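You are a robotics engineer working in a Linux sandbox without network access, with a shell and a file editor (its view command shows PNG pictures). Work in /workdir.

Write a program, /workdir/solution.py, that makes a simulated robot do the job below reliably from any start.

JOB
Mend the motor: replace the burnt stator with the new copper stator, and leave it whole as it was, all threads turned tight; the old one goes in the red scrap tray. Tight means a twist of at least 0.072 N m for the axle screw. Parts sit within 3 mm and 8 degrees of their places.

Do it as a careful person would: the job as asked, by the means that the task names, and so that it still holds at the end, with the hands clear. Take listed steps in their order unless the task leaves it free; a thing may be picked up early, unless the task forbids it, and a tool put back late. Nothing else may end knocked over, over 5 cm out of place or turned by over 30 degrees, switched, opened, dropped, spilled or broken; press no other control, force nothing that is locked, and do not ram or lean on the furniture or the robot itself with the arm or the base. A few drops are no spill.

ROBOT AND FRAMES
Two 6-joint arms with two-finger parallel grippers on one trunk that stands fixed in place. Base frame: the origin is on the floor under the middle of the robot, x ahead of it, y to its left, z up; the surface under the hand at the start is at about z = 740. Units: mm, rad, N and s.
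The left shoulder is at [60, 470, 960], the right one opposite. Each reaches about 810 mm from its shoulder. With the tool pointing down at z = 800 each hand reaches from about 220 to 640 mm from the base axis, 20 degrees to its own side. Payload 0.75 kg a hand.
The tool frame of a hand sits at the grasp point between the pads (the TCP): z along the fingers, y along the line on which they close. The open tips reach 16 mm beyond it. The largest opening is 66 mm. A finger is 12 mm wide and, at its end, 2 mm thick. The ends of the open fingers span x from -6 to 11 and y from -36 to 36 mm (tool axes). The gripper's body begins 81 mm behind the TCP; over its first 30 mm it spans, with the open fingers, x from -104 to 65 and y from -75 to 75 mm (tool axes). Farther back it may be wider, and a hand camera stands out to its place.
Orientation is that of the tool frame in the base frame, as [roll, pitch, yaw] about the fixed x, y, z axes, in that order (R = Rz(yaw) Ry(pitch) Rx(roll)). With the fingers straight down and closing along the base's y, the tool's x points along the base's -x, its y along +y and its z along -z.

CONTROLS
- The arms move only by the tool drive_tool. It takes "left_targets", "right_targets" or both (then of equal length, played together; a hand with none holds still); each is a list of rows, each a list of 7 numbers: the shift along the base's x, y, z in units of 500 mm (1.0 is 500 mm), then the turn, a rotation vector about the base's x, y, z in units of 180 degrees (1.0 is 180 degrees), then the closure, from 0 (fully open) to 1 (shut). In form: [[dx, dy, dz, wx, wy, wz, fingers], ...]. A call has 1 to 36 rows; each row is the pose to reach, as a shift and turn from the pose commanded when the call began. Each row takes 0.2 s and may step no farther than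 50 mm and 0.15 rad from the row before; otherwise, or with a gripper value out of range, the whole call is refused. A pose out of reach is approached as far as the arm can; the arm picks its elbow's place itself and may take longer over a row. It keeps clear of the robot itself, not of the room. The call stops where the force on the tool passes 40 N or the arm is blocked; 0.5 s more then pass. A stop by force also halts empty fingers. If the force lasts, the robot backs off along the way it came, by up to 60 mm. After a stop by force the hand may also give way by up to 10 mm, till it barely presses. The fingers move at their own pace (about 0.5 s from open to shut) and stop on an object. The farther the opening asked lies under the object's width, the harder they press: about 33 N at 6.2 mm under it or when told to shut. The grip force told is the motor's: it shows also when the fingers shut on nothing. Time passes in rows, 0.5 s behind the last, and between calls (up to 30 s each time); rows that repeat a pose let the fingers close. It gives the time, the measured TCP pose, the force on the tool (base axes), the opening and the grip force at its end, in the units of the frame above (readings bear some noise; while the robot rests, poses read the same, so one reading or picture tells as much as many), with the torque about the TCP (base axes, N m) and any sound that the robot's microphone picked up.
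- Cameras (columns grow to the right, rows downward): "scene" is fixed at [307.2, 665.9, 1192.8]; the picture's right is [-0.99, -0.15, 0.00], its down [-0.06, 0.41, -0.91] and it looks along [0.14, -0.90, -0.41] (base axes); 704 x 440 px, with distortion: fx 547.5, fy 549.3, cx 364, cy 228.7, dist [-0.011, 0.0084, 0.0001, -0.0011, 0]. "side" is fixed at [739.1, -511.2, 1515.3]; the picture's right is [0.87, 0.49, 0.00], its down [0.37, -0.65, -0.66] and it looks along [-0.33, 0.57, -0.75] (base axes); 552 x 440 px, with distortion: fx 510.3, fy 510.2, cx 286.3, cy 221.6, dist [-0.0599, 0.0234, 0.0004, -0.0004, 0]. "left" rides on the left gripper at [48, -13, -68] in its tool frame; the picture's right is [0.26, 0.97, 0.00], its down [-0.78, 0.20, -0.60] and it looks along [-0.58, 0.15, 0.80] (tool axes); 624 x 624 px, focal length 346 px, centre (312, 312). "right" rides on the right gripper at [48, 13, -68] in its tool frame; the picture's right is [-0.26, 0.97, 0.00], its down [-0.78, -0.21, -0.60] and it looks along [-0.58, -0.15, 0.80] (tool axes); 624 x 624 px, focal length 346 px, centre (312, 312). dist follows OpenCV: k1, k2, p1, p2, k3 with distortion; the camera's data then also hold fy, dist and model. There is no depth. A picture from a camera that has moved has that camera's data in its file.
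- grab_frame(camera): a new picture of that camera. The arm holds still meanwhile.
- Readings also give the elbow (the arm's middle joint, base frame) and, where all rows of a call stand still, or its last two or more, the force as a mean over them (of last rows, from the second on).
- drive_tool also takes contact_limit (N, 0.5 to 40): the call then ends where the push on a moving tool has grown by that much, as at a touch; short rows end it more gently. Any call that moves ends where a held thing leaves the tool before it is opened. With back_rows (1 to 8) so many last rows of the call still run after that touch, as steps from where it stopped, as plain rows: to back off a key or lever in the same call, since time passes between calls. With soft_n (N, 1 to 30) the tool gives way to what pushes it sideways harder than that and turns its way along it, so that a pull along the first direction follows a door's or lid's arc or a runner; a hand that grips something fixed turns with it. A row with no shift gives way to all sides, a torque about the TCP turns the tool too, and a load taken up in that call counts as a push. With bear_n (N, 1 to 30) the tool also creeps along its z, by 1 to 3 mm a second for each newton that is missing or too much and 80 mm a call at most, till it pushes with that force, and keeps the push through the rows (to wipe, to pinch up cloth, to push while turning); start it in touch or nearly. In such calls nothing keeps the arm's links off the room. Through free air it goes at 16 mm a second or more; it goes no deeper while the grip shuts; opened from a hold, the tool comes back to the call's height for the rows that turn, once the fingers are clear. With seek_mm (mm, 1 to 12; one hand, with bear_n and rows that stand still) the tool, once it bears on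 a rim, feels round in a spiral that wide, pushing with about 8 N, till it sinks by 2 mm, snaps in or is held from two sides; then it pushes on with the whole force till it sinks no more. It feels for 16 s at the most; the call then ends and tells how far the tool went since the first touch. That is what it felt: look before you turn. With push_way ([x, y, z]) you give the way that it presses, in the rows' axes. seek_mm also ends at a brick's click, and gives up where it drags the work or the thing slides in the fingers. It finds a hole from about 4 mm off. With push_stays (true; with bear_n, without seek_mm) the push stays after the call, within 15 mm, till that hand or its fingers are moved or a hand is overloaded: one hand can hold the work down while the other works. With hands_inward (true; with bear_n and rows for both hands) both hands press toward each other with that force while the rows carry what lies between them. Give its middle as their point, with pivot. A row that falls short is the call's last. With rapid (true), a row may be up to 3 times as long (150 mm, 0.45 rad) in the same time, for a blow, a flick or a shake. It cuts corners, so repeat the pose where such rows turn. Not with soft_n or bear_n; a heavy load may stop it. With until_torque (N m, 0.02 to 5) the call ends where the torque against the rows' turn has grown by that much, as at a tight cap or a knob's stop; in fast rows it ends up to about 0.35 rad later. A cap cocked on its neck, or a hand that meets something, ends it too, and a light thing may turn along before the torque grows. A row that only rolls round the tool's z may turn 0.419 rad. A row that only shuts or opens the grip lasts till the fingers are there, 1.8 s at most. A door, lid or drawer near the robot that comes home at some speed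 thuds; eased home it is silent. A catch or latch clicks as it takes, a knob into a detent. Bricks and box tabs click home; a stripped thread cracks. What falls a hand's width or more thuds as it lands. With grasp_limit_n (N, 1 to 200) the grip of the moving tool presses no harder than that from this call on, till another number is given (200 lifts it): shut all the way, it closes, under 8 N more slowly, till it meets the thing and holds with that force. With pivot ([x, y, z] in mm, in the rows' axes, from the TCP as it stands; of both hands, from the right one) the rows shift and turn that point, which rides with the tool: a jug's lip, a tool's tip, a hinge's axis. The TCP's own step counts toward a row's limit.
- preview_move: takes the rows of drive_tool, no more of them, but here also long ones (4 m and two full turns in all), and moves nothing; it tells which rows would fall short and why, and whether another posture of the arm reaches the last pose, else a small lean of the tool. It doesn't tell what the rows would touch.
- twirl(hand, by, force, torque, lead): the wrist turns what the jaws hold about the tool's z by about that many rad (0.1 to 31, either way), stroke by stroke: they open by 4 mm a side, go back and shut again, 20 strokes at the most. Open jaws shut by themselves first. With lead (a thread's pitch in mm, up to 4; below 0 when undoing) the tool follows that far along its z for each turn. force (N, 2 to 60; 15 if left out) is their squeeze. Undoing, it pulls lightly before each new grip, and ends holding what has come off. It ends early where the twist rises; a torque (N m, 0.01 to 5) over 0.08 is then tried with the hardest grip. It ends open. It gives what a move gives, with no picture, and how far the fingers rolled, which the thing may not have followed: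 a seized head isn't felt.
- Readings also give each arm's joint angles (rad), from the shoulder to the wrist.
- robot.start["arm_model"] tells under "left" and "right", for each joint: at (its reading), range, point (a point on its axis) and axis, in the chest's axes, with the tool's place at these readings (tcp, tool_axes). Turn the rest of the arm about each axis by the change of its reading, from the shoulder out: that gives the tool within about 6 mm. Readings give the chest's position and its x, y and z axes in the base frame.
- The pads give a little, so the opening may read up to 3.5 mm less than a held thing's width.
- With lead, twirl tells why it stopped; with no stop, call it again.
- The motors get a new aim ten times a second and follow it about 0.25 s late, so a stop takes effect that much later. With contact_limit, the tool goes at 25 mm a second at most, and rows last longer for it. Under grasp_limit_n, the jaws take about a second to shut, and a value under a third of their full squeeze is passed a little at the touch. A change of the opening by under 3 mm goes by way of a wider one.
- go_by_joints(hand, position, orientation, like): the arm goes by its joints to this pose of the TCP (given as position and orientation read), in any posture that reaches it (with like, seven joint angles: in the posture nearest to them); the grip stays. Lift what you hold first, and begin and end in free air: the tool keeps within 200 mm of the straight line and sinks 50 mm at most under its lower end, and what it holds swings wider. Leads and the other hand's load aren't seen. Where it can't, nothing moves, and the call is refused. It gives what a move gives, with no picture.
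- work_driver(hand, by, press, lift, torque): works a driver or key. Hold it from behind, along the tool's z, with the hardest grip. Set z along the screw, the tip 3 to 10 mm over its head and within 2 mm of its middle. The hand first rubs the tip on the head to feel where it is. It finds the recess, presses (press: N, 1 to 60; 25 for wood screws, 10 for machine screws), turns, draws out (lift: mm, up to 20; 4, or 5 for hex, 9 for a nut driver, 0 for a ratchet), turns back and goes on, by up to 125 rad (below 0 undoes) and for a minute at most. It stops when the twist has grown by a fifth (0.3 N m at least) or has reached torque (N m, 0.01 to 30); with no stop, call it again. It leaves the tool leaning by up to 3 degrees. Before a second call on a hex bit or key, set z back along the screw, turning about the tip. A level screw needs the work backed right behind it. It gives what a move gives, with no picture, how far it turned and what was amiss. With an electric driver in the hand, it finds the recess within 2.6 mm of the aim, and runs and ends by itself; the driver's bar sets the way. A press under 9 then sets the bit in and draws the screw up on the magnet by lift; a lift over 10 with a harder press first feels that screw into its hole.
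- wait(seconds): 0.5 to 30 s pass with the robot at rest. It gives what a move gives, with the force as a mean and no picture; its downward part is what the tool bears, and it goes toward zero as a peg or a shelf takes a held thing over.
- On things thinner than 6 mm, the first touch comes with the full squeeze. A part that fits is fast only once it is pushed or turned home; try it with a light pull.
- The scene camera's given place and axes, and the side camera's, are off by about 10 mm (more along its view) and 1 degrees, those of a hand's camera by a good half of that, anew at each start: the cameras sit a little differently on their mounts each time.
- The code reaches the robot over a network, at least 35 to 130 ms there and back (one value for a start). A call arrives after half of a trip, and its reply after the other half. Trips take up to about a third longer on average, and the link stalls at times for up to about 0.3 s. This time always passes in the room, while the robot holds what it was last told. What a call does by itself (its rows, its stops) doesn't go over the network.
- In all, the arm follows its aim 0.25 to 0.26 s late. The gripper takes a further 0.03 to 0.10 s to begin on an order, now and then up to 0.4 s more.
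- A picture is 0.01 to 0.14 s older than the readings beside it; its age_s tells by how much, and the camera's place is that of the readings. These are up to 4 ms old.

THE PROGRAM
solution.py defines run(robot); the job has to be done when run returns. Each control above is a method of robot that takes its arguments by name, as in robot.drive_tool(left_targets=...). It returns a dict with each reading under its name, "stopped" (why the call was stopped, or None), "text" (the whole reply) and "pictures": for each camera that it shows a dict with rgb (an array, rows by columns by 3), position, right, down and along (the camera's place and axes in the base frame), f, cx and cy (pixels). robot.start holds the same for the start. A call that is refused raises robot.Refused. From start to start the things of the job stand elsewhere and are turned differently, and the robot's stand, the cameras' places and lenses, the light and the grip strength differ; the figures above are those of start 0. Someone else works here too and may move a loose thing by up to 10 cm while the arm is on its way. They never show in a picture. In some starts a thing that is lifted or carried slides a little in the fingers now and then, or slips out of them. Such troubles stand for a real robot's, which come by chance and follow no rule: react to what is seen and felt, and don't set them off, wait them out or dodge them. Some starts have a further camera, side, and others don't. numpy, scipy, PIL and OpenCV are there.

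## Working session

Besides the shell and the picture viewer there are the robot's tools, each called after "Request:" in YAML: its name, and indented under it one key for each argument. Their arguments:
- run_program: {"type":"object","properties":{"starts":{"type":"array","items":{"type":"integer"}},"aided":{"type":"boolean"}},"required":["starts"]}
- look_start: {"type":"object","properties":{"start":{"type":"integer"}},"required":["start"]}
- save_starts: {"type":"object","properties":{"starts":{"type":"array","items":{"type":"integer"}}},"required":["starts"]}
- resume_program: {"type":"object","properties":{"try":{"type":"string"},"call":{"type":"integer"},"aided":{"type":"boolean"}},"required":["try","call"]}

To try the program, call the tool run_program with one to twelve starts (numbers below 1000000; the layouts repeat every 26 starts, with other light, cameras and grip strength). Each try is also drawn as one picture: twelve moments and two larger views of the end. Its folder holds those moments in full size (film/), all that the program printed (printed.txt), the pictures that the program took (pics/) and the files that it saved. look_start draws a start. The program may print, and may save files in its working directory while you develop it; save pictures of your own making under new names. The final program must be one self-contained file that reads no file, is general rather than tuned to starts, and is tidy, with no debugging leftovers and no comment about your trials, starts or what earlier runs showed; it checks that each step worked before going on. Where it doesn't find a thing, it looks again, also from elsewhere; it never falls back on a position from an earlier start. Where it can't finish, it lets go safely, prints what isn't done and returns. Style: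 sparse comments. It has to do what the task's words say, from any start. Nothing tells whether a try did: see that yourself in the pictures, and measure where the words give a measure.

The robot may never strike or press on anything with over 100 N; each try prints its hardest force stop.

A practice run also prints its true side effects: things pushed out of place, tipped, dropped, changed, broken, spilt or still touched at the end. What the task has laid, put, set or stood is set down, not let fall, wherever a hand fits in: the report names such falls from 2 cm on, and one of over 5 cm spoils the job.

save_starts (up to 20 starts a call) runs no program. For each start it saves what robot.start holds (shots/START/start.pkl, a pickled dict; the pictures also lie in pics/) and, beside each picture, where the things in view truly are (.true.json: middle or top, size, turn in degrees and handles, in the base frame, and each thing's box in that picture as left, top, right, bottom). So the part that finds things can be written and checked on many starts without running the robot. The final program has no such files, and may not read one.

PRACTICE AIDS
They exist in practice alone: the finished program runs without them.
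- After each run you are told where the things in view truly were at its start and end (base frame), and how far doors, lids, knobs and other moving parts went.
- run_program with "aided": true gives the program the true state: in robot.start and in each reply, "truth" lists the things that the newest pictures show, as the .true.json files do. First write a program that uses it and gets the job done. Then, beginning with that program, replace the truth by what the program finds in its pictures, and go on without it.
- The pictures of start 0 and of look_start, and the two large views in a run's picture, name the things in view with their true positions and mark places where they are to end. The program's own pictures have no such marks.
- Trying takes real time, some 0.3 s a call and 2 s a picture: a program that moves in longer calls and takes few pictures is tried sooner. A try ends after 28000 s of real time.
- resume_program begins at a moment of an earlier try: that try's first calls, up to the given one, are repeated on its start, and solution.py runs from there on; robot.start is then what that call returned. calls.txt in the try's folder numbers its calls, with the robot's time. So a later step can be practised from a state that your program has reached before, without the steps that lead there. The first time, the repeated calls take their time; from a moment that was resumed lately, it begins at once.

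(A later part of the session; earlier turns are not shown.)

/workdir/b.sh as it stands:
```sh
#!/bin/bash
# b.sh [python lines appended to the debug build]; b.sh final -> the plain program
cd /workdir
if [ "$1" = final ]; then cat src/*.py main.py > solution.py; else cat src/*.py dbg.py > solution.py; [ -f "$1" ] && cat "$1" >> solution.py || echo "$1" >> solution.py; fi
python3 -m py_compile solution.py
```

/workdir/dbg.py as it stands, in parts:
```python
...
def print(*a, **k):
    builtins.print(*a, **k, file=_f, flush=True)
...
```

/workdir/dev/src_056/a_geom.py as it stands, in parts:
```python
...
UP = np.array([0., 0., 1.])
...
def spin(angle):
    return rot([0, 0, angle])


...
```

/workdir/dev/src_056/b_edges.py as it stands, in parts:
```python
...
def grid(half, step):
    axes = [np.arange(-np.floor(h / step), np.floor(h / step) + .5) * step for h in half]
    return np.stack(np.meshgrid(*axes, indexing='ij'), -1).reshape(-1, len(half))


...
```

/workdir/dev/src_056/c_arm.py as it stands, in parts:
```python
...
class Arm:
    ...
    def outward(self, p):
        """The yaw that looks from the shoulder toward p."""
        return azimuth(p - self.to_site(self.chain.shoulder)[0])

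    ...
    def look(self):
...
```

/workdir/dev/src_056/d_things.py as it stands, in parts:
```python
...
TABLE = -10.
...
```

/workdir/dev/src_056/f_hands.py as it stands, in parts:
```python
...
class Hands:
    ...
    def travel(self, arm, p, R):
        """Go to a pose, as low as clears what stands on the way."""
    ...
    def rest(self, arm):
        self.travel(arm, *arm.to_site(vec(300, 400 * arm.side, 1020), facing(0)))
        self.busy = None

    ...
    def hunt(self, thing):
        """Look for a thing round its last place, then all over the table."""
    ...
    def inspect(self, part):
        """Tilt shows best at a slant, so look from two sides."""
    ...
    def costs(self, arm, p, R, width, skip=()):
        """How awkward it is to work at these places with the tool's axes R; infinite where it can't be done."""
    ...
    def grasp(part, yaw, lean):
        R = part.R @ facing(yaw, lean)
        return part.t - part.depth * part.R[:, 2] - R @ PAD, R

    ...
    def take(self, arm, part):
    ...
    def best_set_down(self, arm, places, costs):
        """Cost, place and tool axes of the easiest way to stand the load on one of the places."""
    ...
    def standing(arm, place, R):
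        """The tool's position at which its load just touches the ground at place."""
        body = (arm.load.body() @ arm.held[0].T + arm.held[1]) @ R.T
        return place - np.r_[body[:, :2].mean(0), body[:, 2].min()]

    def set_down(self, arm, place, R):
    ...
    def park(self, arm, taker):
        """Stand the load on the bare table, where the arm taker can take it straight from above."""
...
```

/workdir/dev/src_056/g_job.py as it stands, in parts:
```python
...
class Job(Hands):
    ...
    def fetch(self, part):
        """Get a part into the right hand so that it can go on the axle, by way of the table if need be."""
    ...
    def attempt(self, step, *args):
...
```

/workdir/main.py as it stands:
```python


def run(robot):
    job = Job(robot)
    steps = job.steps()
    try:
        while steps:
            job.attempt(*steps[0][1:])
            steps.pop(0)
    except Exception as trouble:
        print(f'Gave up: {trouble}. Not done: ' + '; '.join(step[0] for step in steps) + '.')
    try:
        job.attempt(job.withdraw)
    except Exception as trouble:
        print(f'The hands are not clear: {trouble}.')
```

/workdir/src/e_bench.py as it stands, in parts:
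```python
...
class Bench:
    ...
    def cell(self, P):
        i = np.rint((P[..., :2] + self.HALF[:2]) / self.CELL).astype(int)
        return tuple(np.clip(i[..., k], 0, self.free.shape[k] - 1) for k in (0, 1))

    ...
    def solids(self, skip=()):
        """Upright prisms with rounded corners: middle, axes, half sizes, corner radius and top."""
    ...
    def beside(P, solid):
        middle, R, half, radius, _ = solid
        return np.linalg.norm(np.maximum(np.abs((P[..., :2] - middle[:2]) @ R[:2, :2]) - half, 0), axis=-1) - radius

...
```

```bash
cd /workdir && cat > dev/x_near.py <<'E'
MAX_CALLS=500
def near(self):
    part, arm, b = self.copper, self.right, self.bench
    for rel in (np.pi, np.pi*.6, -np.pi*.6):
        if part.t is None: self.hunt(part)
        self.inspect(part)
        keep = part.R, part.t
        for d in np.arange(50, 130, 4):
            place = np.r_[(b.driver + d * spin(arm.outward(b.driver) + rel)[:, 0])[:2], TABLE]
            if b.room[b.cell(place)] < part.radius + 4 or min(b.beside(place, s) for s in b.solids((part,))) < part.radius + 4: continue
            part.R, part.t = np.eye(3), place + part.height * UP
            cost, yaw, lean = _best_grasp(self, arm, part)
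            part.R, part.t = keep
            if cost < np.inf: break
        else: continue
        print('NEAR', rel, d, place, cost, yaw, lean)
        lean0 = self.lean; self.lean = lean
        try: self.take(arm, part)
        finally: self.lean = lean0
        self.look(arm)
        cost, pl, R = self.best_set_down(arm, place + grid((4, 4, 0), 4), np.zeros(9))
        if cost == np.inf:
            self.park(arm, arm); continue
        self.travel(arm, self.standing(arm, pl, R) + 40 * UP, R)
        print('SET', self.set_down(arm, pl, R), SPY.known.get('yellow screwdriver'))
        self.rest(arm)
        self.attempt(lambda: (self.hunt(part), self.fetch(part)))
        print('FETCHED', SPY.known.get('yellow screwdriver'))
        self.park(arm, arm)
_best_grasp = lambda self, arm, part: min((4 * abs(lean) + self.costs(arm, *self.grasp(part, yaw, lean), part.opening, (part,))[0], yaw, lean) for lean in np.arange(self.lean, .65, .1) for yaw in np.arange(12) * np.pi / 6)
Job.near = near
Job.steps = lambda self: [('survey', self.survey), ('level', self.level), ('near', self.near)]
E
./b.sh dev/x_near.py
```

```text
(no output)
```

Request:
run_program:
  starts: [145,157,165,180]
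  aided: true

```text
start 145: the program ran to its end; ended at 343 s after 253 calls; force stops 0; side effects: none; picture: runs/059_start145/film.png
truly, at the start (base frame, mm): copper stator middle [355.0, 87.0, 749.0], turned 31.0 degrees; ball bearing middle [465.0, -50.0, 798.0], turned -90.0 degrees; rotor bell middle [465.0, -50.0, 792.0], turned -90.0 degrees; brass cup washer middle [465.0, -50.0, 812.0], turned -90.0 degrees; axle screw middle [465.0, -50.0, 811.0], turned -90.0 degrees; burnt stator middle [465.0, -50.0, 784.0], turned -90.0 degrees; scrap top [325.0, 247.0, 744.0], turned -113.0 degrees; yellow screwdriver middle [545.0, -246.0, 824.0], turned -95.0 degrees; red scrap tray middle [325.0, 247.0, 756.0], turned -113.0 degrees; screwdriver holder middle [547.0, -226.0, 768.0], turned -95.0 degrees; stator holder middle [480.0, 165.0, 749.0], turned -90.0 degrees; motor leaflet middle [737.0, 9.0, 873.0], turned -97.0 degrees
truly, at the end (base frame, mm): copper stator middle [603.0, -389.0, 749.0], turned 60.0 degrees; ball bearing middle [465.0, -50.0, 798.0], turned -90.0 degrees; rotor bell middle [465.0, -50.0, 792.0], turned -90.0 degrees; brass cup washer middle [465.0, -50.0, 812.0], turned -90.0 degrees; axle screw middle [465.0, -50.0, 811.0], turned -90.0 degrees; scrap top [325.0, 247.0, 744.0], turned -113.0 degrees; red scrap tray middle [325.0, 247.0, 756.0], turned -113.0 degrees; yellow screwdriver middle [546.0, -246.0, 824.0], turned -95.0 degrees; screwdriver holder middle [547.0, -226.0, 768.0], turned -95.0 degrees; stator holder middle [480.0, 165.0, 749.0], turned -90.0 degrees

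start 157: the program ran to its end; ended at 177 s after 117 calls; force stops 2, the hardest at 48 N; side effects: lm stator is still touched; picture: runs/059_start157/film.png
truly, at the start (base frame, mm): copper stator middle [356.0, -189.0, 749.0], turned 160.0 degrees; ball bearing middle [465.0, -150.0, 798.0], turned -90.0 degrees; rotor bell middle [465.0, -150.0, 792.0], turned -90.0 degrees; brass cup washer middle [465.0, -150.0, 812.0], turned -90.0 degrees; axle screw middle [465.0, -150.0, 811.0], turned -90.0 degrees; burnt stator middle [465.0, -150.0, 784.0], turned -90.0 degrees; scrap top [340.0, 75.0, 744.0], turned -105.0 degrees; red scrap tray middle [340.0, 75.0, 756.0], turned -105.0 degrees; yellow screwdriver middle [381.0, -322.0, 824.0], turned -113.0 degrees; stator holder middle [480.0, 65.0, 749.0], turned -90.0 degrees; screwdriver holder middle [389.0, -303.0, 768.0], turned -113.0 degrees
truly, at the end (base frame, mm): copper stator middle [328.0, -356.0, 1011.0], turned 2.0 degrees; ball bearing middle [465.0, -150.0, 798.0], turned -90.0 degrees; rotor bell middle [465.0, -150.0, 792.0], turned -90.0 degrees; brass cup washer middle [465.0, -150.0, 812.0], turned -90.0 degrees; axle screw middle [465.0, -150.0, 811.0], turned -90.0 degrees; scrap top [340.0, 75.0, 744.0], turned -105.0 degrees; yellow screwdriver middle [381.0, -322.0, 824.0], turned -113.0 degrees; screwdriver holder middle [389.0, -303.0, 768.0], turned -113.0 degrees; red scrap tray middle [340.0, 75.0, 756.0], turned -105.0 degrees

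start 165: the program ran to its end; ended at 199 s after 131 calls; force stops 1, the hardest at 50 N; side effects: lm stator is still touched; picture: runs/059_start165/film.png
truly, at the start (base frame, mm): copper stator middle [328.0, -88.0, 749.0], turned -114.0 degrees; ball bearing middle [465.0, -100.0, 798.0], turned -90.0 degrees; rotor bell middle [465.0, -100.0, 792.0], turned -90.0 degrees; brass cup washer middle [465.0, -100.0, 812.0], turned -90.0 degrees; axle screw middle [465.0, -100.0, 811.0], turned -90.0 degrees; burnt stator middle [465.0, -100.0, 784.0], turned -90.0 degrees; scrap top [318.0, 120.0, 744.0], turned -87.0 degrees; yellow screwdriver middle [461.0, -319.0, 824.0], turned -90.0 degrees; screwdriver holder middle [461.0, -299.0, 768.0], turned -90.0 degrees; red scrap tray middle [318.0, 120.0, 756.0], turned -87.0 degrees; stator holder middle [480.0, 115.0, 749.0], turned -90.0 degrees; motor leaflet middle [759.0, -191.0, 873.0], turned -98.0 degrees
truly, at the end (base frame, mm): copper stator middle [372.0, -353.0, 935.0], turned -143.0 degrees; ball bearing middle [465.0, -100.0, 798.0], turned -90.0 degrees; rotor bell middle [465.0, -100.0, 792.0], turned -90.0 degrees; brass cup washer middle [465.0, -100.0, 812.0], turned -90.0 degrees; axle screw middle [465.0, -100.0, 811.0], turned -90.0 degrees; scrap top [318.0, 120.0, 744.0], turned -87.0 degrees; yellow screwdriver middle [461.0, -319.0, 824.0], turned -90.0 degrees; screwdriver holder middle [461.0, -299.0, 768.0], turned -90.0 degrees; red scrap tray middle [318.0, 120.0, 756.0], turned -87.0 degrees; motor leaflet middle [759.0, -191.0, 873.0], turned -98.0 degrees; stator holder middle [480.0, 115.0, 749.0], turned -90.0 degrees

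start 180: the program ran to its end; ended at 94 s after 65 calls; force stops 0; side effects: none; picture: runs/059_start180/film.png
truly, at the start (base frame, mm): copper stator middle [524.0, 73.0, 749.0], turned 111.0 degrees; ball bearing middle [465.0, -50.0, 798.0], turned -90.0 degrees; rotor bell middle [465.0, -50.0, 792.0], turned -90.0 degrees; brass cup washer middle [465.0, -50.0, 812.0], turned -90.0 degrees; axle screw middle [465.0, -50.0, 811.0], turned -90.0 degrees; burnt stator middle [465.0, -50.0, 784.0], turned -90.0 degrees; scrap top [338.0, 225.0, 744.0], turned -71.0 degrees; yellow screwdriver middle [453.0, -246.0, 824.0], turned -103.0 degrees; screwdriver holder middle [458.0, -227.0, 768.0], turned -103.0 degrees; red scrap tray middle [338.0, 225.0, 756.0], turned -71.0 degrees; stator holder middle [480.0, 165.0, 749.0], turned -90.0 degrees; motor leaflet middle [720.0, -72.0, 873.0], turned -104.0 degrees
truly, at the end (base frame, mm): copper stator middle [524.0, 73.0, 749.0], turned 111.0 degrees; rotor bell middle [465.0, -50.0, 792.0], turned -90.0 degrees; brass cup washer middle [465.0, -50.0, 812.0], turned -90.0 degrees; axle screw middle [465.0, -50.0, 811.0], turned -90.0 degrees; scrap top [338.0, 225.0, 744.0], turned -71.0 degrees; stator holder middle [480.0, 165.0, 749.0], turned -90.0 degrees; red scrap tray middle [338.0, 225.0, 756.0], turned -71.0 degrees; motor leaflet middle [720.0, -72.0, 873.0], turned -104.0 degrees; yellow screwdriver middle [453.0, -246.0, 824.0], turned -103.0 degrees; screwdriver holder middle [458.0, -227.0, 768.0], turned -103.0 degrees
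```

```bash
cd /workdir && for s in 145 157 165 180; do echo "=== $s"; sed -n '/STEP 2/,$p' runs/059_start$s/out.txt | grep -v "land \|shift\|held \[" | grep -v "^  *File\|^    [a-z~^].*[~^)]$" | cut -c1-210 | head -90; done
```

```text
=== 145
STEP 2 near: call 37, 58 s, real 80 s
    #40 travel right 3 [-130.  104.   75.] yaw 62 lean 0 miss [-0. -0.  1.]
      #41 fit copper stator m0.69 s0.97 n152 [-109.87  136.88    5.87] d [ 2.02 -2.62 -4.19] [-0.4 -0.1] y0.9 TRUE [-110.  137.   -1.] y31 t0 (0)
NEAR 3.141592653589793 70 [  23.89 -225.25  -10.  ] 2.545699900347565 0.5235987755982988 0.5971550669170188
    grasp right copper stator [2.39 1.05 0.6 ]
    #43 travel right 1 [-111.  134.   54.] yaw 61 lean 34 miss [-0. -0. -3.]
      #44 fit copper stator m0.66 s0.81 n127 [-109.09  136.18    5.43] d [ 0.78 -0.7  -0.44] [-0. -0.] y0.6 TRUE [-110.  137.   -1.] y31 t0 (0)
      #46 fit copper stator m0.55 s0.78 n122 [-109.11  135.49    5.95] d [-0.02 -0.69  0.52] [ 0.1 -0.2] y0.4 TRUE [-110.  137.   -1.] y31 t0 (0)
      #48 fit copper stator m0.50 s0.68 n106 [-108.86  135.13    6.39] d [ 0.25 -0.36  0.44] [ 0.  -0.3] y0.7 TRUE [-110.  137.   -1.] y31 t0 (0)
    #49 gripped [-110.1   133.08    9.16] w 40.2
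      #51 fit copper stator m0.44 s0.67 n94 [-110.16  133.29   19.3 ] d [-0.13 -0.02  0.14] [-0.6  0.3] y1.0 TRUE [-110.  135.   12.] y31 t1 (0)
      #51 fit copper stator m0.44 s0.69 n97 [-110.22  133.18   19.35] d [-0.06 -0.11  0.05] [-0.6  0.3] y1.1 TRUE [-110.  135.   12.] y31 t1 (0)
    spot right 0.16 [  19.89 -229.25  -10.  ]
    #54 travel right 3 [  18. -230.   50.] yaw 30 lean 34 miss [1. 2. 2.]
    #56 release at [  24.01 -227.23    9.24] F [-13.8, -6.2, 20.0]
SET True {'name': 'yellow screwdriver', 'centre': [545.0, -246.0, 824.0], 'size': [28.0, 24.0, 156.0], 'yaw': -95.0, 'tilt': 2, 'foot_top_z': [746.0, 902.0], 'n': 59}
    #60 travel right 1 [-165. -360.  270.] yaw -1 lean 0 miss [-2.  0.  5.]
  HUNT copper stator [  24.04 -226.91    7.  ]
    #61 travel right 1 [  -3. -239.  120.] yaw 25 lean 0 miss [-0. -0.  1.]
      #63 fit copper stator m0.52 s0.61 n95 [  13.59 -227.51   40.05] d [ 0.31  0.23 -1.95] [-2.2 -1.6] y-25.8 TRUE [  25. -223.   -1.] y5 t0 (0)
      #63 fit copper stator m0.52 s0.58 n91 [  13.21 -227.64   41.01] d [  3.79   1.7  -10.99] [-2.3 -0.3] y-25.7 TRUE [  25. -223.   -1.] y5 t0 (0)
      #63 fit copper stator m0.74 s0.99 n155 [  25.59 -222.47    9.18] d [ 0.71  0.47 -2.82] [-0.5  0.1] y-25.2 TRUE [  25. -223.   -1.] y5 t0 (0)
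    #64 travel right 1 [ -11. -239.   98.] yaw 25 lean 0 miss [1. 1. 2.]
      #65 fit copper stator m0.74 s0.99 n155 [  25.6  -222.87    9.18] d [ 0.01 -0.4   0.  ] [-0.5 -0.3] y-25.3 TRUE [  25. -223.   -1.] y5 t0 (0)
    grasp right copper stator [3.11 1.05 0.6 ]
    grasp left copper stator [inf  0.  0.]
    grasp right copper stator [3.11 1.05 0.6 ]
    #67 travel right 1 [  23. -225.   57.] yaw 35 lean 34 miss [1. 1. 3.]
      #68 fit copper stator m0.80 s0.80 n125 [  25.94 -225.97    8.41] d [ 0.34 -3.1  -0.78] [-0.2 -0. ] y-25.4 TRUE [  25. -223.   -1.] y5 t0 (0)
      #70 fit copper stator m0.75 s0.74 n116 [  25.79 -226.17    8.28] d [-0.15 -0.2  -0.12] [-0.5 -0.1] y-25.6 TRUE [  25. -223.   -1.] y5 t0 (0)
      #72 fit copper stator m0.53 s0.66 n103 [  25.16 -226.84    8.57] d [-0.63 -0.68  0.29] [-0.3 -0.2] y-25.6 TRUE [  25. -223.   -1.] y5 t0 (0)
    #73 gripped [  23.77 -228.05   11.08] w 39.9
      #75 fit copper stator m0.49 s0.65 n91 [  25.26 -227.77   29.33] d [-0.2  -0.05  0.12] [-0.  -0.3] y-25.9 TRUE [  26. -224.   19.] y5 t0 (0)
      #75 fit copper stator m0.49 s0.65 n91 [  25.21 -227.8    29.37] d [-0.06 -0.03  0.03] [-0.1 -0.2] y-25.9 TRUE [  26. -224.   19.] y5 t0 (0)
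    spot right 0.39 [ -32. -280.  -10.]
    #77 travel right 2 [ -33. -281.   49.] yaw 60 lean 34 miss [ 2. -0.  3.]
      #78 fit copper stator m0.48 s0.69 n97 [ -28.91 -279.02   49.56] d [ 0.71  1.28 -0.52] [ 0.1 -0.8] y0.1 TRUE [ -30. -278.   40.] y31 t1 (0)
      #78 fit copper stator m0.48 s0.67 n94 [ -28.91 -279.01   49.56] d [ 0.    0.01 -0.  ] [ 0.1 -0.7] y0.1 TRUE [ -30. -278.   40.] y31 t1 (0)
    #80 release at [ -27.98 -278.6     7.55] F [-11.9, -5.4, 20.3]
      #84 fit copper stator m0.81 s0.82 n124 [ -27.77 -278.48    8.28] d [ 0.01 -0.19  1.28] [-0.3  0.1] y0.8 TRUE [ -29. -276.   -1.] y31 t0 (0)
    grasp right copper stator [0.55 1.57 0.1 ]
    grasp left copper stator [inf  0.  0.]
    grasp right copper stator [0.55 1.57 0.1 ]
    #88 travel right 3 [ -28. -276.   57.] yaw 91 lean 6 miss [1. 1. 2.]
      #89 fit copper stator m0.88 s0.82 n128 [ -28.41 -276.08    7.81] d [-0.64  2.4  -0.46] [-0.  0.] y1.3 TRUE [ -29. -276.   -1.] y31 t0 (0)
      #91 fit copper stator m0.85 s0.79 n123 [ -28.65 -276.4     8.45] d [-0.24 -0.32  0.64] [-0.1  0.1] y1.1 TRUE [ -29. -276.   -1.] y31 t0 (0)
      #95 fit copper stator m0.76 s0.66 n103 [ -28.75 -276.5     8.43] d [-0.1  -0.09 -0.03] [ 0.2 -0. ] y1.3 TRUE [ -29. -276.   -1.] y31 t0 (0)
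    #96 gripped [ -27.19 -273.21   11.27] w 40.4
      #98 fit copper stator m0.79 s0.66 n92 [ -28.04 -277.73   29.07] d [-0.1  -0.72  0.82] [-0.1  0.3] y0.5 TRUE [ -28. -277.   18.] y31 t0 (0)
      #98 fit copper stator m0.80 s0.68 n96 [ -28.02 -277.07   28.44] d [ 0.01  0.67 -0.63] [0.1 0.3] y0.7 TRUE [ -28. -277.   18.] y31 t0 (0)
FETCHED {'name': 'yellow screwdriver', 'centre': [546.0, -246.0, 824.0], 'size': [28.0, 24.0, 156.0], 'yaw': -95.0, 'tilt': 2, 'foot_top_z': [746.0, 902.0], 'n': 98}
    spot right 0.18 [ -32. -280.  -10.]
    #99 travel right 1 [ -32. -277.   50.] yaw 90 lean 6 miss [ 0. -0.  0.]
      #100 fit copper stator m0.71 s0.62 n88 [ -31.98 -279.84   47.04] d [-0.02  0.21 -0.27] [ 0.7 -0. ] y0.4 TRUE [ -32. -280.   37.] y30 t0 (0)
      #100 fit copper stator m0.71 s0.64 n91 [ -32.04 -279.94   47.22] d [-0.05 -0.11  0.18] [ 0.3 -0.1] y0.2 TRUE [ -32. -280.   37.] y30 t0 (0)
    #102 release at [ -32.38 -278.76    6.25] F [-11.5, -3.5, 19.0]
      #106 fit copper stator m0.88 s0.79 n123 [ -32.31 -278.36    7.76] d [0.11 0.09 0.76] [-0.1  0.1] y-0.5 TRUE [ -32. -279.   -1.] y30 t0 (0)
    #109 travel right 3 [ -70. -293.   73.] yaw 21 lean 0 miss [ 0. -0.  1.]
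      #111 fit copper stator m0.76 s0.97 n152 [ -32.21 -279.25    9.13] d [ 0.1  -0.88  1.37] [-0.5 -0.1] y-0.4 TRUE [ -32. -279.   -1.] y30 t0 (0)
NEAR 1.8849555921538759 86 [  29.11 -132.8   -10.  ] 3.9669255368084055 5.235987755982989 0.3971550669170189
    grasp right copper stator [1.59 1.05 0.4 ]
    #113 travel right 1 [ -33. -280.   58.] yaw 60 lean 23 miss [ 0. -0.  0.]
      #114 fit copper stator m0.87 s0.83 n130 [ -31.46 -279.45    8.43] d [ 0.75 -0.2  -0.7 ] [-0.1 -0.1] y-0.3 TRUE [ -32. -279.   -1.] y30 t0 (0)
      #116 fit copper stator m0.70 s0.79 n124 [ -31.4  -279.73    8.8 ] d [ 0.06 -0.27  0.36] [-0.2 -0.3] y-0.5 TRUE [ -32. -279.   -1.] y30 t0 (0)
      #118 fit copper stator m0.65 s0.78 n122 [ -31.9  -280.32    9.11] d [-0.51 -0.59  0.31] [-0.2 -0.5] y-0.5 TRUE [ -32. -279.   -1.] y30 t0 (0)
    #119 gripped [ -31.43 -280.79   12.53] w 40.0
      #121 fit copper stator m0.65 s0.75 n105 [ -31.31 -280.52   29.8 ] d [-0.04  0.34  0.04] [-0.2 -0.8] y-0.8 TRUE [ -32. -279.   19.] y30 t0 (0)
      #121 fit copper stator m0.65 s0.67 n94 [ -31.21 -280.41   29.68] d [ 0.09  0.11 -0.12] [ 0.  -0.4] y-0.7 TRUE [ -32. -279.   19.] y30 t0 (0)
    spot right 1.77 [  25.11 -128.8   -10.  ]
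    #124 travel right 3 [  25. -128.   51.] yaw -60 lean 23 miss [-0.  1.  0.]
    #126 release at [  26.15 -128.16    7.13] F [-13.9, -10.9, 13.3]
SET True {'name': 'yellow screwdriver', 'centre': [546.0, -246.0, 824.0], 'size': [28.0, 24.0, 156.0], 'yaw': -95.0, 'tilt': 2, 'foot_top_z': [746.0, 902.0], 'n': 129}
    #131 travel right 2 [-165. -360.  270.] yaw -1 lean 0 miss [-2.  0.  5.]
  HUNT copper stator [  25.94 -128.03    7.  ]
    #132 travel right 1 [   1. -145.  120.] yaw 34 lean 0 miss [-2. -0.  0.]
      #134 fit copper stator NONE [  14.07 -133.46   42.  ] TRUE [  26. -127.   -1.] y-90 t0 (0)
      #134 fit copper stator NONE [  10.5  -135.57   52.  ] TRUE [  26. -127.   -1.] y-90 t0 (0)
      #134 fit copper stator m0.72 s0.97 n152 [  25.63 -126.43    8.85] d [ 0.84  0.71 -3.15] [-0.6 -0.5] y-120.2 TRUE [  26. -127.   -1.] y-90 t0 (0)
    #135 travel right 1 [  -7. -149.   98.] yaw 35 lean 0 miss [2. 0. 2.]
      #136 fit copper stator m0.78 s0.96 n149 [  25.82 -126.26    8.45] d [ 0.19  0.17 -0.4 ] [ 0.  -0.5] y-120.1 TRUE [  26. -127.   -1.] y-90 t0 (0)
    grasp right copper stator [3.72 1.05 0.4 ]
    grasp left copper stator [inf  0.  0.]
    grasp right copper stator [3.72 1.05 0.4 ]
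    #139 travel right 2 [  25. -125.   57.] yaw -60 lean 23 miss [0. 1. 2.]
      #140 fit copper stator m0.72 s0.82 n128 [  24.87 -127.37    7.29] d [-0.95 -1.11 -1.16] [0.3 0.2] y-120.1 TRUE [  26. -127.   -1.] y-90 t0 (0)
      #142 fit copper stator m0.66 s0.74 n116 [  25.01 -127.5     7.85] d [ 0.14 -0.13  0.56] [0.4 0.3] y-120.3 TRUE [  26. -127.   -1.] y-90 t0 (0)
      #144 fit copper stator m0.56 s0.71 n111 [  25.12 -127.42    7.8 ] d [ 0.12  0.08 -0.05] [-0.1  0.1] y-120.0 TRUE [  26. -127.   -1.] y-90 t0 (0)
    #145 gripped [  26.09 -125.46   12.01] w 39.8
      #147 fit copper stator m0.58 s0.67 n94 [  25.42 -128.34   23.69] d [ 0.18 -0.14 -0.  ] [-0.8  0.3] y-119.8 TRUE [  26. -128.   15.] y-89 t0 (0)
      #147 fit copper stator m0.58 s0.67 n94 [  25.38 -128.23   23.76] d [-0.05  0.1   0.07] [-0.6  0.4] y-119.8 TRUE [  26. -128.   15.] y-89 t0 (0)
=== 157
STEP 2 near: call 37, 62 s, real 83 s
    #39 travel right 2 [-140.  -65.   74.] yaw 43 lean 0 miss [0. 1. 2.]
      #40 fit copper stator m0.64 s0.96 n150 [-108.63  -38.31    7.1 ] d [ 1.78 -0.31 -1.57] [0.4 0.1] y9.5 TRUE [-109.  -39.   -1.] y160 t0 (0)
NEAR 3.141592653589793 102 [-177.39 -213.56  -10.  ] 2.0447794413244798 5.235987755982989 0.0
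    grasp right copper stator [0.05 0.52 0.  ]
    #42 travel right 1 [-106.  -36.   55.] yaw 40 lean 0 miss [0. 0. 1.]
      #43 fit copper stator m0.65 s0.92 n144 [-109.06  -38.19    6.36] d [-0.43  0.12 -0.74] [-0.  0.] y9.6 TRUE [-109.  -39.   -1.] y160 t0 (0)
      #45 fit copper stator m0.59 s0.88 n137 [-108.83  -38.38    6.65] d [ 0.23 -0.19  0.29] [-0.  0.] y9.5 TRUE [-109.  -39.   -1.] y160 t0 (0)
      #47 fit copper stator m0.59 s0.83 n129 [-108.83  -38.11    6.48] d [-0.    0.27 -0.17] [-0.1 -0. ] y9.4 TRUE [-109.  -39.   -1.] y160 t0 (0)
    #48 gripped [-105.13  -35.87   10.08] w 40.2
      #50 fit copper stator m0.57 s0.78 n111 [-106.97  -37.57   28.29] d [0.45 0.42 0.07] [-0.  -0.3] y9.2 TRUE [-107.  -38.   20.] y160 t0 (0)
      #50 fit copper stator m0.57 s0.76 n109 [-106.96  -37.56   28.26] d [ 0.01  0.01 -0.03] [ 0.1 -0.4] y9.2 TRUE [-107.  -38.   20.] y160 t0 (0)
    spot right 1.22 [-181.39 -217.56  -10.  ]
    #53 travel right 3 [-180. -221.   51.] yaw -60 lean 0 miss [1. 1. 2.]
  #56 92s drive_tool {} stopped in row 3 (right hand): the force on the tool passed its limit at 48 N (the readings are from after the stop); the commanded pose is now the measured one ['stops so far: 1, the ha
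    #56 release at [-179.53 -217.07    3.65] F [-2.9, 0.2, 5.4]
  #57 93s drive_tool {} None ['stops so far: 1, the hardest at 48 N']
  #58 94s drive_tool {} None ['stops so far: 1, the hardest at 48 N']
  #59 95s drive_tool {} None ['stops so far: 1, the hardest at 48 N']
SET True {'name': 'yellow screwdriver', 'centre': [381.0, -322.0, 824.0], 'size': [28.0, 24.0, 156.0], 'yaw': -113.0, 'tilt': 2, 'foot_top_z': [746.0, 902.0], 'n': 59}
  #60 96s drive_tool {} None ['stops so far: 1, the hardest at 48 N']
  #61 99s drive_tool {} None ['stops so far: 1, the hardest at 48 N']
  #62 100s go_by_joints {} None ['stops so far: 1, the hardest at 48 N']
    #62 travel right 3 [-171. -246.  271.] yaw 0 lean 0 miss [-4. -1.  3.]
  HUNT copper stator [-179.53 -217.09    7.  ]
  #63 102s drive_tool {} None ['stops so far: 1, the hardest at 48 N']
    #63 travel right 1 [-207. -229.  120.] yaw 24 lean 0 miss [ 0. -0.  3.]
  #64 103s drive_tool {} None ['stops so far: 1, the hardest at 48 N']
      #65 fit copper stator m0.48 s0.58 n90 [-192.9  -220.34   40.06] d [ 0.41  0.26 -1.94] [1.4 0.7] y-93.9 TRUE [-179. -216.   -1.] y56 t0 (0)
      #65 fit copper stator NONE [-197.45 -222.05   52.  ] TRUE [-179. -216.   -1.] y56 t0 (0)
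      #65 fit copper stator m0.29 s0.58 n90 [-201.97 -223.66   62.04] d [-0.38 -0.16  0.04] [-3.3 27. ] y-92.2 TRUE [-179. -216.   -1.] y56 t0 (0)
      #65 fit copper stator m0.69 s0.95 n148 [-179.53 -215.68    8.08] d [ 1.37  0.59 -3.92] [-0.3  1. ] y-94.5 TRUE [-179. -216.   -1.] y56 t0 (0)
  #66 107s drive_tool {} None ['stops so far: 1, the hardest at 48 N']
    #66 travel right 1 [-216. -232.   73.] yaw 24 lean 0 miss [ 3. -0.  2.]
      #67 fit copper stator m0.69 s0.97 n152 [-179.03 -215.83    7.67] d [ 0.5  -0.15 -0.41] [-0.1 -0.3] y-94.6 TRUE [-179. -216.   -1.] y56 t0 (0)
    grasp right copper stator [1.59 0.52 0.  ]
    grasp left copper stator [inf  0.  0.]
    grasp right copper stator [1.59 0.52 0.  ]
  #68 109s drive_tool {} None ['stops so far: 1, the hardest at 48 N']
  #69 110s drive_tool {} None ['stops so far: 1, the hardest at 48 N']
  #70 114s drive_tool {} None ['stops so far: 1, the hardest at 48 N']
  #71 115s drive_tool {} None ['stops so far: 1, the hardest at 48 N']
    #71 travel right 3 [-178. -219.   56.] yaw -65 lean 0 miss [ 2. -0.  2.]
      #72 fit copper stator m0.69 s0.88 n137 [-179.7  -216.18    6.82] d [-0.67 -0.34 -0.84] [0.  0.2] y-94.8 TRUE [-179. -216.   -1.] y56 t0 (0)
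  #73 117s drive_tool {} None ['stops so far: 1, the hardest at 48 N']
      #74 fit copper stator m0.61 s0.86 n134 [-179.46 -216.45    7.56] d [ 0.24 -0.28  0.73] [ 0. -0.] y-94.6 TRUE [-179. -216.   -1.] y56 t0 (0)
  #75 119s drive_tool {} None ['stops so far: 1, the hardest at 48 N']
  #76 120s drive_tool {} None ['stops so far: 1, the hardest at 48 N']
      #77 fit copper stator m0.66 s0.78 n122 [-179.81 -216.8     6.99] d [-0.34 -0.35 -0.57] [ 0.2 -0.3] y-94.3 TRUE [-179. -216.   -1.] y56 t0 (0)
  #78 122s drive_tool {} None ['stops so far: 1, the hardest at 48 N']
    #78 gripped [-175.48 -217.97   10.99] w 40.3
  #79 124s drive_tool {} None ['stops so far: 1, the hardest at 48 N']
      #80 fit copper stator m0.66 s0.75 n108 [-176.19 -215.     29.78] d [-0.34  0.33  0.46] [ 0.7 -0.7] y-94.8 TRUE [-175. -214.   22.] y56 t1 (0)
      #80 fit copper stator m0.66 s0.73 n105 [-176.16 -215.07   29.67] d [ 0.02 -0.06 -0.11] [ 0.2 -0.5] y-95.0 TRUE [-175. -214.   22.] y56 t1 (0)
FETCHED {'name': 'yellow screwdriver', 'centre': [381.0, -322.0, 824.0], 'size': [28.0, 24.0, 156.0], 'yaw': -113.0, 'tilt': 2, 'foot_top_z': [746.0, 902.0], 'n': 80}
    spot right 0.58 [-164. -292.  -10.]
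  #81 126s drive_tool {} None ['stops so far: 1, the hardest at 48 N']
  #82 129s drive_tool {} None ['stops so far: 1, the hardest at 48 N']
  #83 130s drive_tool {} None ['stops so far: 1, the hardest at 48 N']
    #83 travel right 3 [-161. -292.   51.] yaw -0 lean 0 miss [ 1. -0.  2.]
      #84 fit copper stator m0.66 s0.81 n117 [-162.32 -292.39   47.23] d [ 0.59  0.07 -1.81] [ 0.3 -2.4] y-34.9 TRUE [-162. -292.   39.] y115 t1 (0)
      #84 fit copper stator m0.66 s0.74 n106 [-162.49 -292.33   47.58] d [-0.17  0.07  0.34] [ 0.1 -0.6] y-35.3 TRUE [-162. -292.   39.] y115 t1 (0)
  #85 132s drive_tool {} None ['stops so far: 1, the hardest at 48 N']
  #86 134s drive_tool {} None ['stops so far: 1, the hardest at 48 N']
  #87 136s drive_tool {} stopped in row 3 (right hand): the force on the tool passed its limit at 41 N (the readings are from after the stop); the commanded pose is now the measured one ['stops so far: 2, the h
    #87 release at [-161.55 -292.29    1.76] F [-1.7, 0.1, 6.3]
  #88 136s drive_tool {} None ['stops so far: 2, the hardest at 48 N']
  #89 137s drive_tool {} None ['stops so far: 2, the hardest at 48 N']
  #90 139s drive_tool {} None ['stops so far: 2, the hardest at 48 N']
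      #91 fit copper stator m0.67 s0.93 n145 [-162.64 -291.72    6.84] d [-1.09  0.47 -0.16] [ 0.1 -0. ] y-35.7 TRUE [-162. -292.   -1.] y114 t0 (0)
  #92 140s drive_tool {} None ['stops so far: 2, the hardest at 48 N']
  #93 141s go_by_joints {} None ['stops so far: 2, the hardest at 48 N']
    #93 travel right 2 [-202. -296.   72.] yaw 6 lean 0 miss [ 0. -0.  2.]
  #94 142s drive_tool {} None ['stops so far: 2, the hardest at 48 N']
      #95 fit copper stator m0.66 s0.96 n149 [-162.92 -291.89    7.58] d [-0.28 -0.18  0.74] [0.1 0.2] y-35.8 TRUE [-162. -292.   -1.] y114 t0 (0)
NEAR 1.8849555921538759 62 [-125.89 -125.89  -10.  ] 4.238375893111641 5.235987755982989 0.6000000000000001
    grasp right copper stator [2.84 2.62 0.6 ]
  #96 144s drive_tool {} None ['stops so far: 2, the hardest at 48 N']
  #97 149s drive_tool {} None ['stops so far: 2, the hardest at 48 N']
    #97 travel right 1 [-162. -295.   56.] yaw 114 lean 34 miss [ 1. -1.  1.]
      #98 fit copper stator m0.75 s0.92 n143 [-163.05 -290.71    6.09] d [-0.13  1.19 -1.49] [ 0.1 -0. ] y-35.9 TRUE [-162. -292.   -1.] y114 t0 (0)
  #99 151s drive_tool {} None ['stops so far: 2, the hardest at 48 N']
      #100 fit copper stator m0.76 s0.89 n139 [-163.64 -290.23    6.39] d [-0.59  0.48  0.3 ] [ 0.3 -0.3] y-36.4 TRUE [-162. -292.   -1.] y114 t0 (0)
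  #101 153s drive_tool {} None ['stops so far: 2, the hardest at 48 N']
  #102 155s drive_tool {} None ['stops so far: 2, the hardest at 48 N']
  #103 156s drive_tool {} None ['stops so far: 2, the hardest at 48 N']
      #104 fit copper stator m0.54 s0.84 n131 [-163.5  -290.76    6.98] d [ 0.14 -0.53  0.59] [ 0.1 -0.1] y-36.1 TRUE [-162. -292.   -1.] y114 t0 (0)
  #105 158s drive_tool {} None ['stops so far: 2, the hardest at 48 N']
    #105 gripped [-161.4  -293.18    8.95] w 39.7
  #106 160s drive_tool {} None ['stops so far: 2, the hardest at 48 N']
=== 165
STEP 2 near: call 37, 61 s, real 84 s
    #38 travel right 1 [-161.  -21.   75.] yaw 55 lean 0 miss [-0.  2.  3.]
      #39 fit copper stator m0.67 s0.97 n151 [-137.53   12.21    7.8 ] d [ 0.86  0.06 -2.17] [-0.4 -0.5] y5.6 TRUE [-137.   12.   -1.] y-114 t0 (0)
NEAR 3.141592653589793 58 [ -57.95 -239.95  -10.  ] 4.199583959368366 0.5235987755982988 0.6000000000000001
    grasp right copper stator [2.74 1.57 0.6 ]
    #41 travel right 1 [-137.    9.   56.] yaw 96 lean 34 miss [1. 1. 1.]
      #42 fit copper stator m0.68 s0.91 n142 [-137.21   12.16    7.3 ] d [ 0.32 -0.05 -0.5 ] [0. 0.] y5.7 TRUE [-137.   12.   -1.] y-114 t0 (0)
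      #44 fit copper stator m0.64 s0.86 n134 [-137.18   12.58    7.25] d [ 0.04  0.42 -0.05] [ 0.1 -0. ] y5.6 TRUE [-137.   12.   -1.] y-114 t0 (0)
      #46 fit copper stator m0.54 s0.88 n137 [-137.55   12.2     7.58] d [-0.37 -0.39  0.33] [ 0.1 -0.3] y5.3 TRUE [-137.   12.   -1.] y-114 t0 (0)
    #47 gripped [-134.55   10.15   10.37] w 40.1
      #49 fit copper stator m0.49 s0.88 n127 [-135.68   11.97   27.46] d [-0.19  0.7   0.3 ] [-0.1 -0.8] y5.5 TRUE [-136.   11.   18.] y-114 t1 (0)
      #49 fit copper stator m0.48 s0.84 n121 [-135.68   11.86   27.5 ] d [-0.   -0.11  0.04] [-0.1 -0.5] y5.7 TRUE [-136.   11.   18.] y-114 t1 (0)
    spot right 0.95 [ -61.95 -243.95  -10.  ]
    #52 travel right 3 [ -64. -246.   49.] yaw 30 lean 34 miss [ 1. -0.  2.]
    #54 release at [ -58.51 -243.28    6.02] F [-12.6, -4.1, 19.5]
SET True {'name': 'yellow screwdriver', 'centre': [461.0, -319.0, 824.0], 'size': [28.0, 24.0, 156.0], 'yaw': -90.0, 'tilt': 2, 'foot_top_z': [746.0, 902.0], 'n': 57}
    #58 travel right 1 [-169. -301.  271.] yaw 0 lean 0 miss [-1. -1.  5.]
  HUNT copper stator [ -58.24 -242.94    7.  ]
    #59 travel right 1 [ -86. -253.  120.] yaw 20 lean 0 miss [ 0. -1.  2.]
      #61 fit copper stator m0.48 s0.60 n94 [ -71.7  -245.12   38.33] d [ 1.14  0.32 -3.67] [-1.6  1.8] y-59.4 TRUE [ -59. -242.   -1.] y-179 t0 (0)
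      #61 fit copper stator NONE [ -77.09 -246.3    52.  ] TRUE [ -59. -242.   -1.] y-179 t0 (0)
      #61 fit copper stator NONE [ -81.33 -247.17   62.  ] TRUE [ -59. -242.   -1.] y-179 t0 (0)
      #61 fit copper stator m0.67 s0.97 n152 [ -58.96 -242.46    8.53] d [ 1.14  0.36 -3.47] [-1.3 -0.1] y-59.5 TRUE [ -59. -242.   -1.] y-179 t0 (0)
    #62 travel right 1 [ -96. -256.   98.] yaw 20 lean 0 miss [1. 2. 2.]
      #63 fit copper stator m0.71 s0.94 n147 [ -58.41 -242.68    7.47] d [ 0.54 -0.22 -1.06] [-0.6 -0. ] y-59.3 TRUE [ -59. -242.   -1.] y-179 t0 (0)
    grasp right copper stator [3.91 1.57 0.6 ]
    grasp left copper stator [inf  0.  0.]
    grasp right copper stator [3.91 1.57 0.6 ]
    #65 travel right 1 [ -61. -244.   55.] yaw 31 lean 34 miss [1. 1. 2.]
      #66 fit copper stator m0.67 s0.87 n135 [ -58.44 -243.4     6.73] d [-0.03 -0.72 -0.75] [-0.3  0. ] y-59.5 TRUE [ -59. -242.   -1.] y-179 t0 (0)
      #68 fit copper stator m0.60 s0.87 n136 [ -58.45 -243.27    6.86] d [-0.01  0.13  0.13] [-0.2 -0.1] y-59.4 TRUE [ -59. -242.   -1.] y-179 t0 (0)
      #71 fit copper stator m0.49 s0.74 n116 [ -58.98 -243.22    7.2 ] d [-0.52  0.05  0.34] [-0.2 -0.2] y-59.4 TRUE [ -59. -242.   -1.] y-179 t0 (0)
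    #72 gripped [ -59.25 -244.78   10.54] w 40.4
      #74 fit copper stator m0.43 s0.77 n110 [ -57.21 -244.46   28.78] d [ 0.72  0.46 -0.1 ] [ 0.  -0.4] y-59.3 TRUE [ -57. -243.   20.] y-179 t0 (0)
      #74 fit copper stator m0.43 s0.78 n111 [ -57.24 -244.47   28.79] d [-0.03 -0.01  0.02] [ 0.  -0.4] y-59.2 TRUE [ -57. -243.   20.] y-179 t0 (0)
    spot right 0.46 [-116. -316.  -10.]
    #77 travel right 3 [-118. -317.   50.] yaw 30 lean 35 miss [3. 0. 2.]
      #78 fit copper stator m0.46 s0.76 n108 [-112.73 -315.69   49.27] d [ 0.44  0.21 -0.13] [-0.1 -0.8] y-59.5 TRUE [-113. -314.   40.] y-179 t1 (0)
      #78 fit copper stator m0.46 s0.76 n108 [-112.77 -315.71   49.28] d [-0.04 -0.02  0.02] [-0.2 -0.7] y-59.4 TRUE [-113. -314.   40.] y-179 t1 (0)
    #81 release at [-112.24 -315.65    4.81] F [-10.5, -0.8, 20.8]
      #85 fit copper stator m0.71 s0.87 n136 [-111.64 -316.85    6.56] d [-0.53 -0.54 -0.44] [-0.3  0.1] y-58.9 TRUE [-112. -315.   -1.] y-178 t0 (0)
    grasp right copper stator [0.31 0.52 0.  ]
    grasp left copper stator [inf  0.  0.]
    grasp right copper stator [0.31 0.52 0.  ]
    #87 travel right 1 [-109. -318.   55.] yaw -29 lean 0 miss [-1.  1.  2.]
      #88 fit copper stator m0.71 s0.96 n149 [-111.35 -316.04    6.9 ] d [0.29 0.81 0.34] [0.  0.1] y-58.6 TRUE [-112. -315.   -1.] y-178 t0 (0)
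      #90 fit copper stator m0.69 s0.86 n134 [-111.61 -315.93    7.19] d [-0.26  0.11  0.29] [ 0.2 -0.1] y-58.4 TRUE [-112. -315.   -1.] y-178 t0 (0)
      #93 fit copper stator m0.65 s0.78 n122 [-111.29 -316.39    6.54] d [ 0.32 -0.46 -0.65] [ 0.1 -0.1] y-58.1 TRUE [-112. -315.   -1.] y-178 t0 (0)
    #94 gripped [-109.   -317.69    9.22] w 40.1
      #96 fit copper stator m0.66 s0.80 n115 [-111.81 -316.98   28.14] d [ 0.09 -0.14 -0.08] [ 0.3 -0.1] y-57.9 TRUE [-112. -316.   20.] y-178 t0 (0)
      #96 fit copper stator m0.66 s0.80 n115 [-111.81 -316.97   28.16] d [-0.    0.01  0.01] [-0.1  0.2] y-58.1 TRUE [-112. -316.   20.] y-178 t0 (0)
FETCHED {'name': 'yellow screwdriver', 'centre': [461.0, -319.0, 824.0], 'size': [28.0, 24.0, 156.0], 'yaw': -90.0, 'tilt': 2, 'foot_top_z': [746.0, 902.0], 'n': 96}
    spot right 0.18 [-140. -340.  -10.]
    #99 travel right 3 [-138. -339.   50.] yaw 30 lean 0 miss [-2.  0. -0.]
      #100 fit copper stator m0.57 s0.78 n113 [-141.63 -339.67   46.24] d [ 0.31  0.19 -0.43] [0.3 0. ] y-0.7 TRUE [-143. -339.   38.] y-121 t0 (0)
      #100 fit copper stator m0.57 s0.78 n112 [-141.7  -339.67   46.37] d [-0.07 -0.    0.13] [0.1 0.3] y-0.8 TRUE [-143. -339.   38.] y-121 t0 (0)
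  #103 162s drive_tool {} stopped in row 3 (right hand): the force on the tool passed its limit at 50 N (the readings are from after the stop); the commanded pose is now the measured one ['stops so far: 1, the 
    #103 release at [-140.81 -339.47    3.41] F [-0.2, -0.5, 1.9]
  #104 163s drive_tool {} None ['stops so far: 1, the hardest at 50 N']
  #105 164s drive_tool {} None ['stops so far: 1, the hardest at 50 N']
  #106 165s drive_tool {} None ['stops so far: 1, the hardest at 50 N']
      #107 fit copper stator m0.68 s0.92 n144 [-141.94 -339.85    6.67] d [-1.13 -0.48 -0.33] [-0.1  0. ] y-0.4 TRUE [-143. -339.   -1.] y-120 t0 (0)
  #108 167s drive_tool {} None ['stops so far: 1, the hardest at 50 N']
  #109 168s go_by_joints {} None ['stops so far: 1, the hardest at 50 N']
    #109 travel right 2 [-182. -345.   72.] yaw 7 lean 0 miss [-2. -1.  1.]
  #110 169s drive_tool {} None ['stops so far: 1, the hardest at 50 N']
      #111 fit copper stator m0.73 s0.98 n153 [-141.96 -340.29    7.  ] d [-0.02 -0.43  0.33] [-0.4  0. ] y-0.2 TRUE [-143. -339.   -1.] y-120 t0 (0)
NEAR 1.8849555921538759 82 [ -54.69 -155.47  -10.  ] 2.7141592653589797 5.759586531581287 0.6000000000000001
    grasp right copper stator [2.71 1.57 0.6 ]
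  #112 172s drive_tool {} None ['stops so far: 1, the hardest at 50 N']
  #113 176s drive_tool {} None ['stops so far: 1, the hardest at 50 N']
    #113 travel right 1 [-142. -343.   55.] yaw 90 lean 34 miss [-1.  1.  0.]
      #114 fit copper stator m0.76 s0.93 n145 [-142.07 -340.08    6.11] d [-0.11  0.2  -0.9 ] [-0.1 -0.1] y-0.4 TRUE [-143. -339.   -1.] y-120 t0 (0)
  #115 178s drive_tool {} None ['stops so far: 1, the hardest at 50 N']
      #116 fit copper stator m0.67 s0.88 n138 [-142.13 -340.23    6.55] d [-0.06 -0.15  0.44] [-0.2 -0.1] y-0.5 TRUE [-143. -339.   -1.] y-120 t0 (0)
  #117 181s drive_tool {} None ['stops so far: 1, the hardest at 50 N']
      #118 fit copper stator m0.56 s0.85 n133 [-142.27 -340.19    6.73] d [-0.14  0.04  0.18] [-0.2 -0.1] y-0.5 TRUE [-143. -339.   -1.] y-120 t0 (0)
  #119 183s drive_tool {} None ['stops so far: 1, the hardest at 50 N']
    #119 gripped [-140.53 -343.61    8.98] w 40.2
  #120 184s drive_tool {} None ['stops so far: 1, the hardest at 50 N']
      #121 fit copper stator m0.49 s0.88 n126 [-139.98 -340.35   27.66] d [-0.06 -0.25 -0.22] [ 0.1 -0.7] y-0.3 TRUE [-140. -340.   20.] y-120 t0 (0)
      #121 fit copper stator m0.49 s0.85 n123 [-139.99 -340.38   27.66] d [-0.01 -0.03  0.  ] [ 0.1 -0.5] y-0.1 TRUE [-140. -340.   20.] y-120 t0 (0)
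    spot right 0.31 [ -58.69 -159.47  -10.  ]
  #122 188s drive_tool {} None ['stops so far: 1, the hardest at 50 N']
  #123 196s drive_tool {} None ['stops so far: 1, the hardest at 50 N']
  #124 197s drive_tool {} None ['right hand out of reach, approached as far as the arm can: row 1 (row 1: joint 4 at its end (1 is at the shoulder); short by 3.0 mm and 0.052 rad)', 'stops so far: 1, the hardes
  #125 198s drive_tool {} None ['right hand out of reach, approached as far as the arm can: row 1 (row 1: joint 4 at its end (1 is at the shoulder); short by 3.0 mm and 0.087 rad)', 'stops so far: 1, the hardes
  #126 drive_tool REFUSED row 1 steps farther than a row can; nothing moved
a move was refused (row 1 steps farther than a row can; nothing moved); trying again
  #127 drive_tool REFUSED row 1 steps farther than a row can; nothing moved
=== 180
STEP 2 near: call 37, 60 s, real 83 s
    #38 travel right 1 [-172. -345.  273.] yaw 1 lean 0 miss [ 0. -3.  4.]
    #39 travel left 2 [ 28. 149.  73.] yaw -41 lean 0 miss [-1. -1.  2.]
      #40 fit copper stator m0.59 s0.97 n151 [ 58.88 123.32   8.37] d [ 0.4   0.85 -0.12] [-0.6  0.1] y-9.8 TRUE [ 59. 123.  -1.] y111 t0 (0)
NEAR 3.141592653589793 70 [ -72.77 -229.47  -10.  ] 2.6688642903856925 0.5235987755982988 0.591019851359034
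    grasp right copper stator [ inf 0.   0.59]
the right hand can't get at the copper stator; trying again
    #44 travel left 1 [ 29. 150.  73.] yaw -41 lean 0 miss [-1.  1. -1.]
      #45 fit copper stator m0.60 s0.94 n147 [ 59.08 122.74   7.79] d [ 0.2  -0.59 -0.58] [-0.3 -0.5] y-9.8 TRUE [ 59. 123.  -1.] y111 t0 (0)
NEAR 3.141592653589793 70 [ -72.77 -229.47  -10.  ] 2.6688642903856925 0.5235987755982988 0.591019851359034
    grasp right copper stator [ inf 0.   0.59]
the right hand can't get at the copper stator; trying again
    #49 travel left 1 [ 29. 149.  73.] yaw -41 lean 0 miss [ 1. -1.  2.]
      #50 fit copper stator m0.60 s0.94 n146 [ 59.07 122.9    8.03] d [-0.01  0.16  0.24] [-1.   0.3] y-9.9 TRUE [ 59. 123.  -1.] y111 t0 (0)
NEAR 3.141592653589793 70 [ -72.77 -229.47  -10.  ] 2.6688642903856925 0.5235987755982988 0.591019851359034
    grasp right copper stator [ inf 0.   0.59]
the right hand can't get at the copper stator; trying again
    #54 travel left 1 [ 29. 149.  73.] yaw -41 lean 0 miss [-1.  0.  3.]
      #55 fit copper stator m0.59 s0.95 n148 [ 58.89 122.97   8.09] d [-0.17  0.07  0.06] [ 0.  -0.5] y-9.5 TRUE [ 59. 123.  -1.] y111 t0 (0)
NEAR 3.141592653589793 70 [ -72.77 -229.47  -10.  ] 2.6688642903856925 0.5235987755982988 0.591019851359034
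    grasp right copper stator [ inf 0.   0.59]
the right hand can't get at the copper stator; trying again
    #59 travel left 1 [ 29. 149.  73.] yaw -41 lean 0 miss [-1.  1.  0.]
      #60 fit copper stator m0.60 s0.92 n143 [ 58.49 123.44   8.69] d [-0.4   0.47  0.6 ] [-0.1  0.2] y-9.7 TRUE [ 59. 123.  -1.] y111 t0 (0)
NEAR 3.141592653589793 70 [ -72.77 -229.47  -10.  ] 2.6688642903856925 0.5235987755982988 0.591019851359034
    grasp right copper stator [ inf 0.   0.59]
the right hand can't get at the copper stator; trying again
    #64 travel left 1 [ 28. 150.  74.] yaw -41 lean 0 miss [ 1. -1.  1.]
      #65 fit copper stator m0.58 s0.95 n148 [ 58.76 122.83   8.67] d [ 0.27 -0.61 -0.02] [-0.5  0. ] y-9.9 TRUE [ 59. 123.  -1.] y111 t0 (0)
NEAR 3.141592653589793 70 [ -72.77 -229.47  -10.  ] 2.6688642903856925 0.5235987755982988 0.591019851359034
    grasp right copper stator [ inf 0.   0.59]
Traceback (most recent call last):
<run_path>.Trouble: the right hand can't get at the copper stator
```

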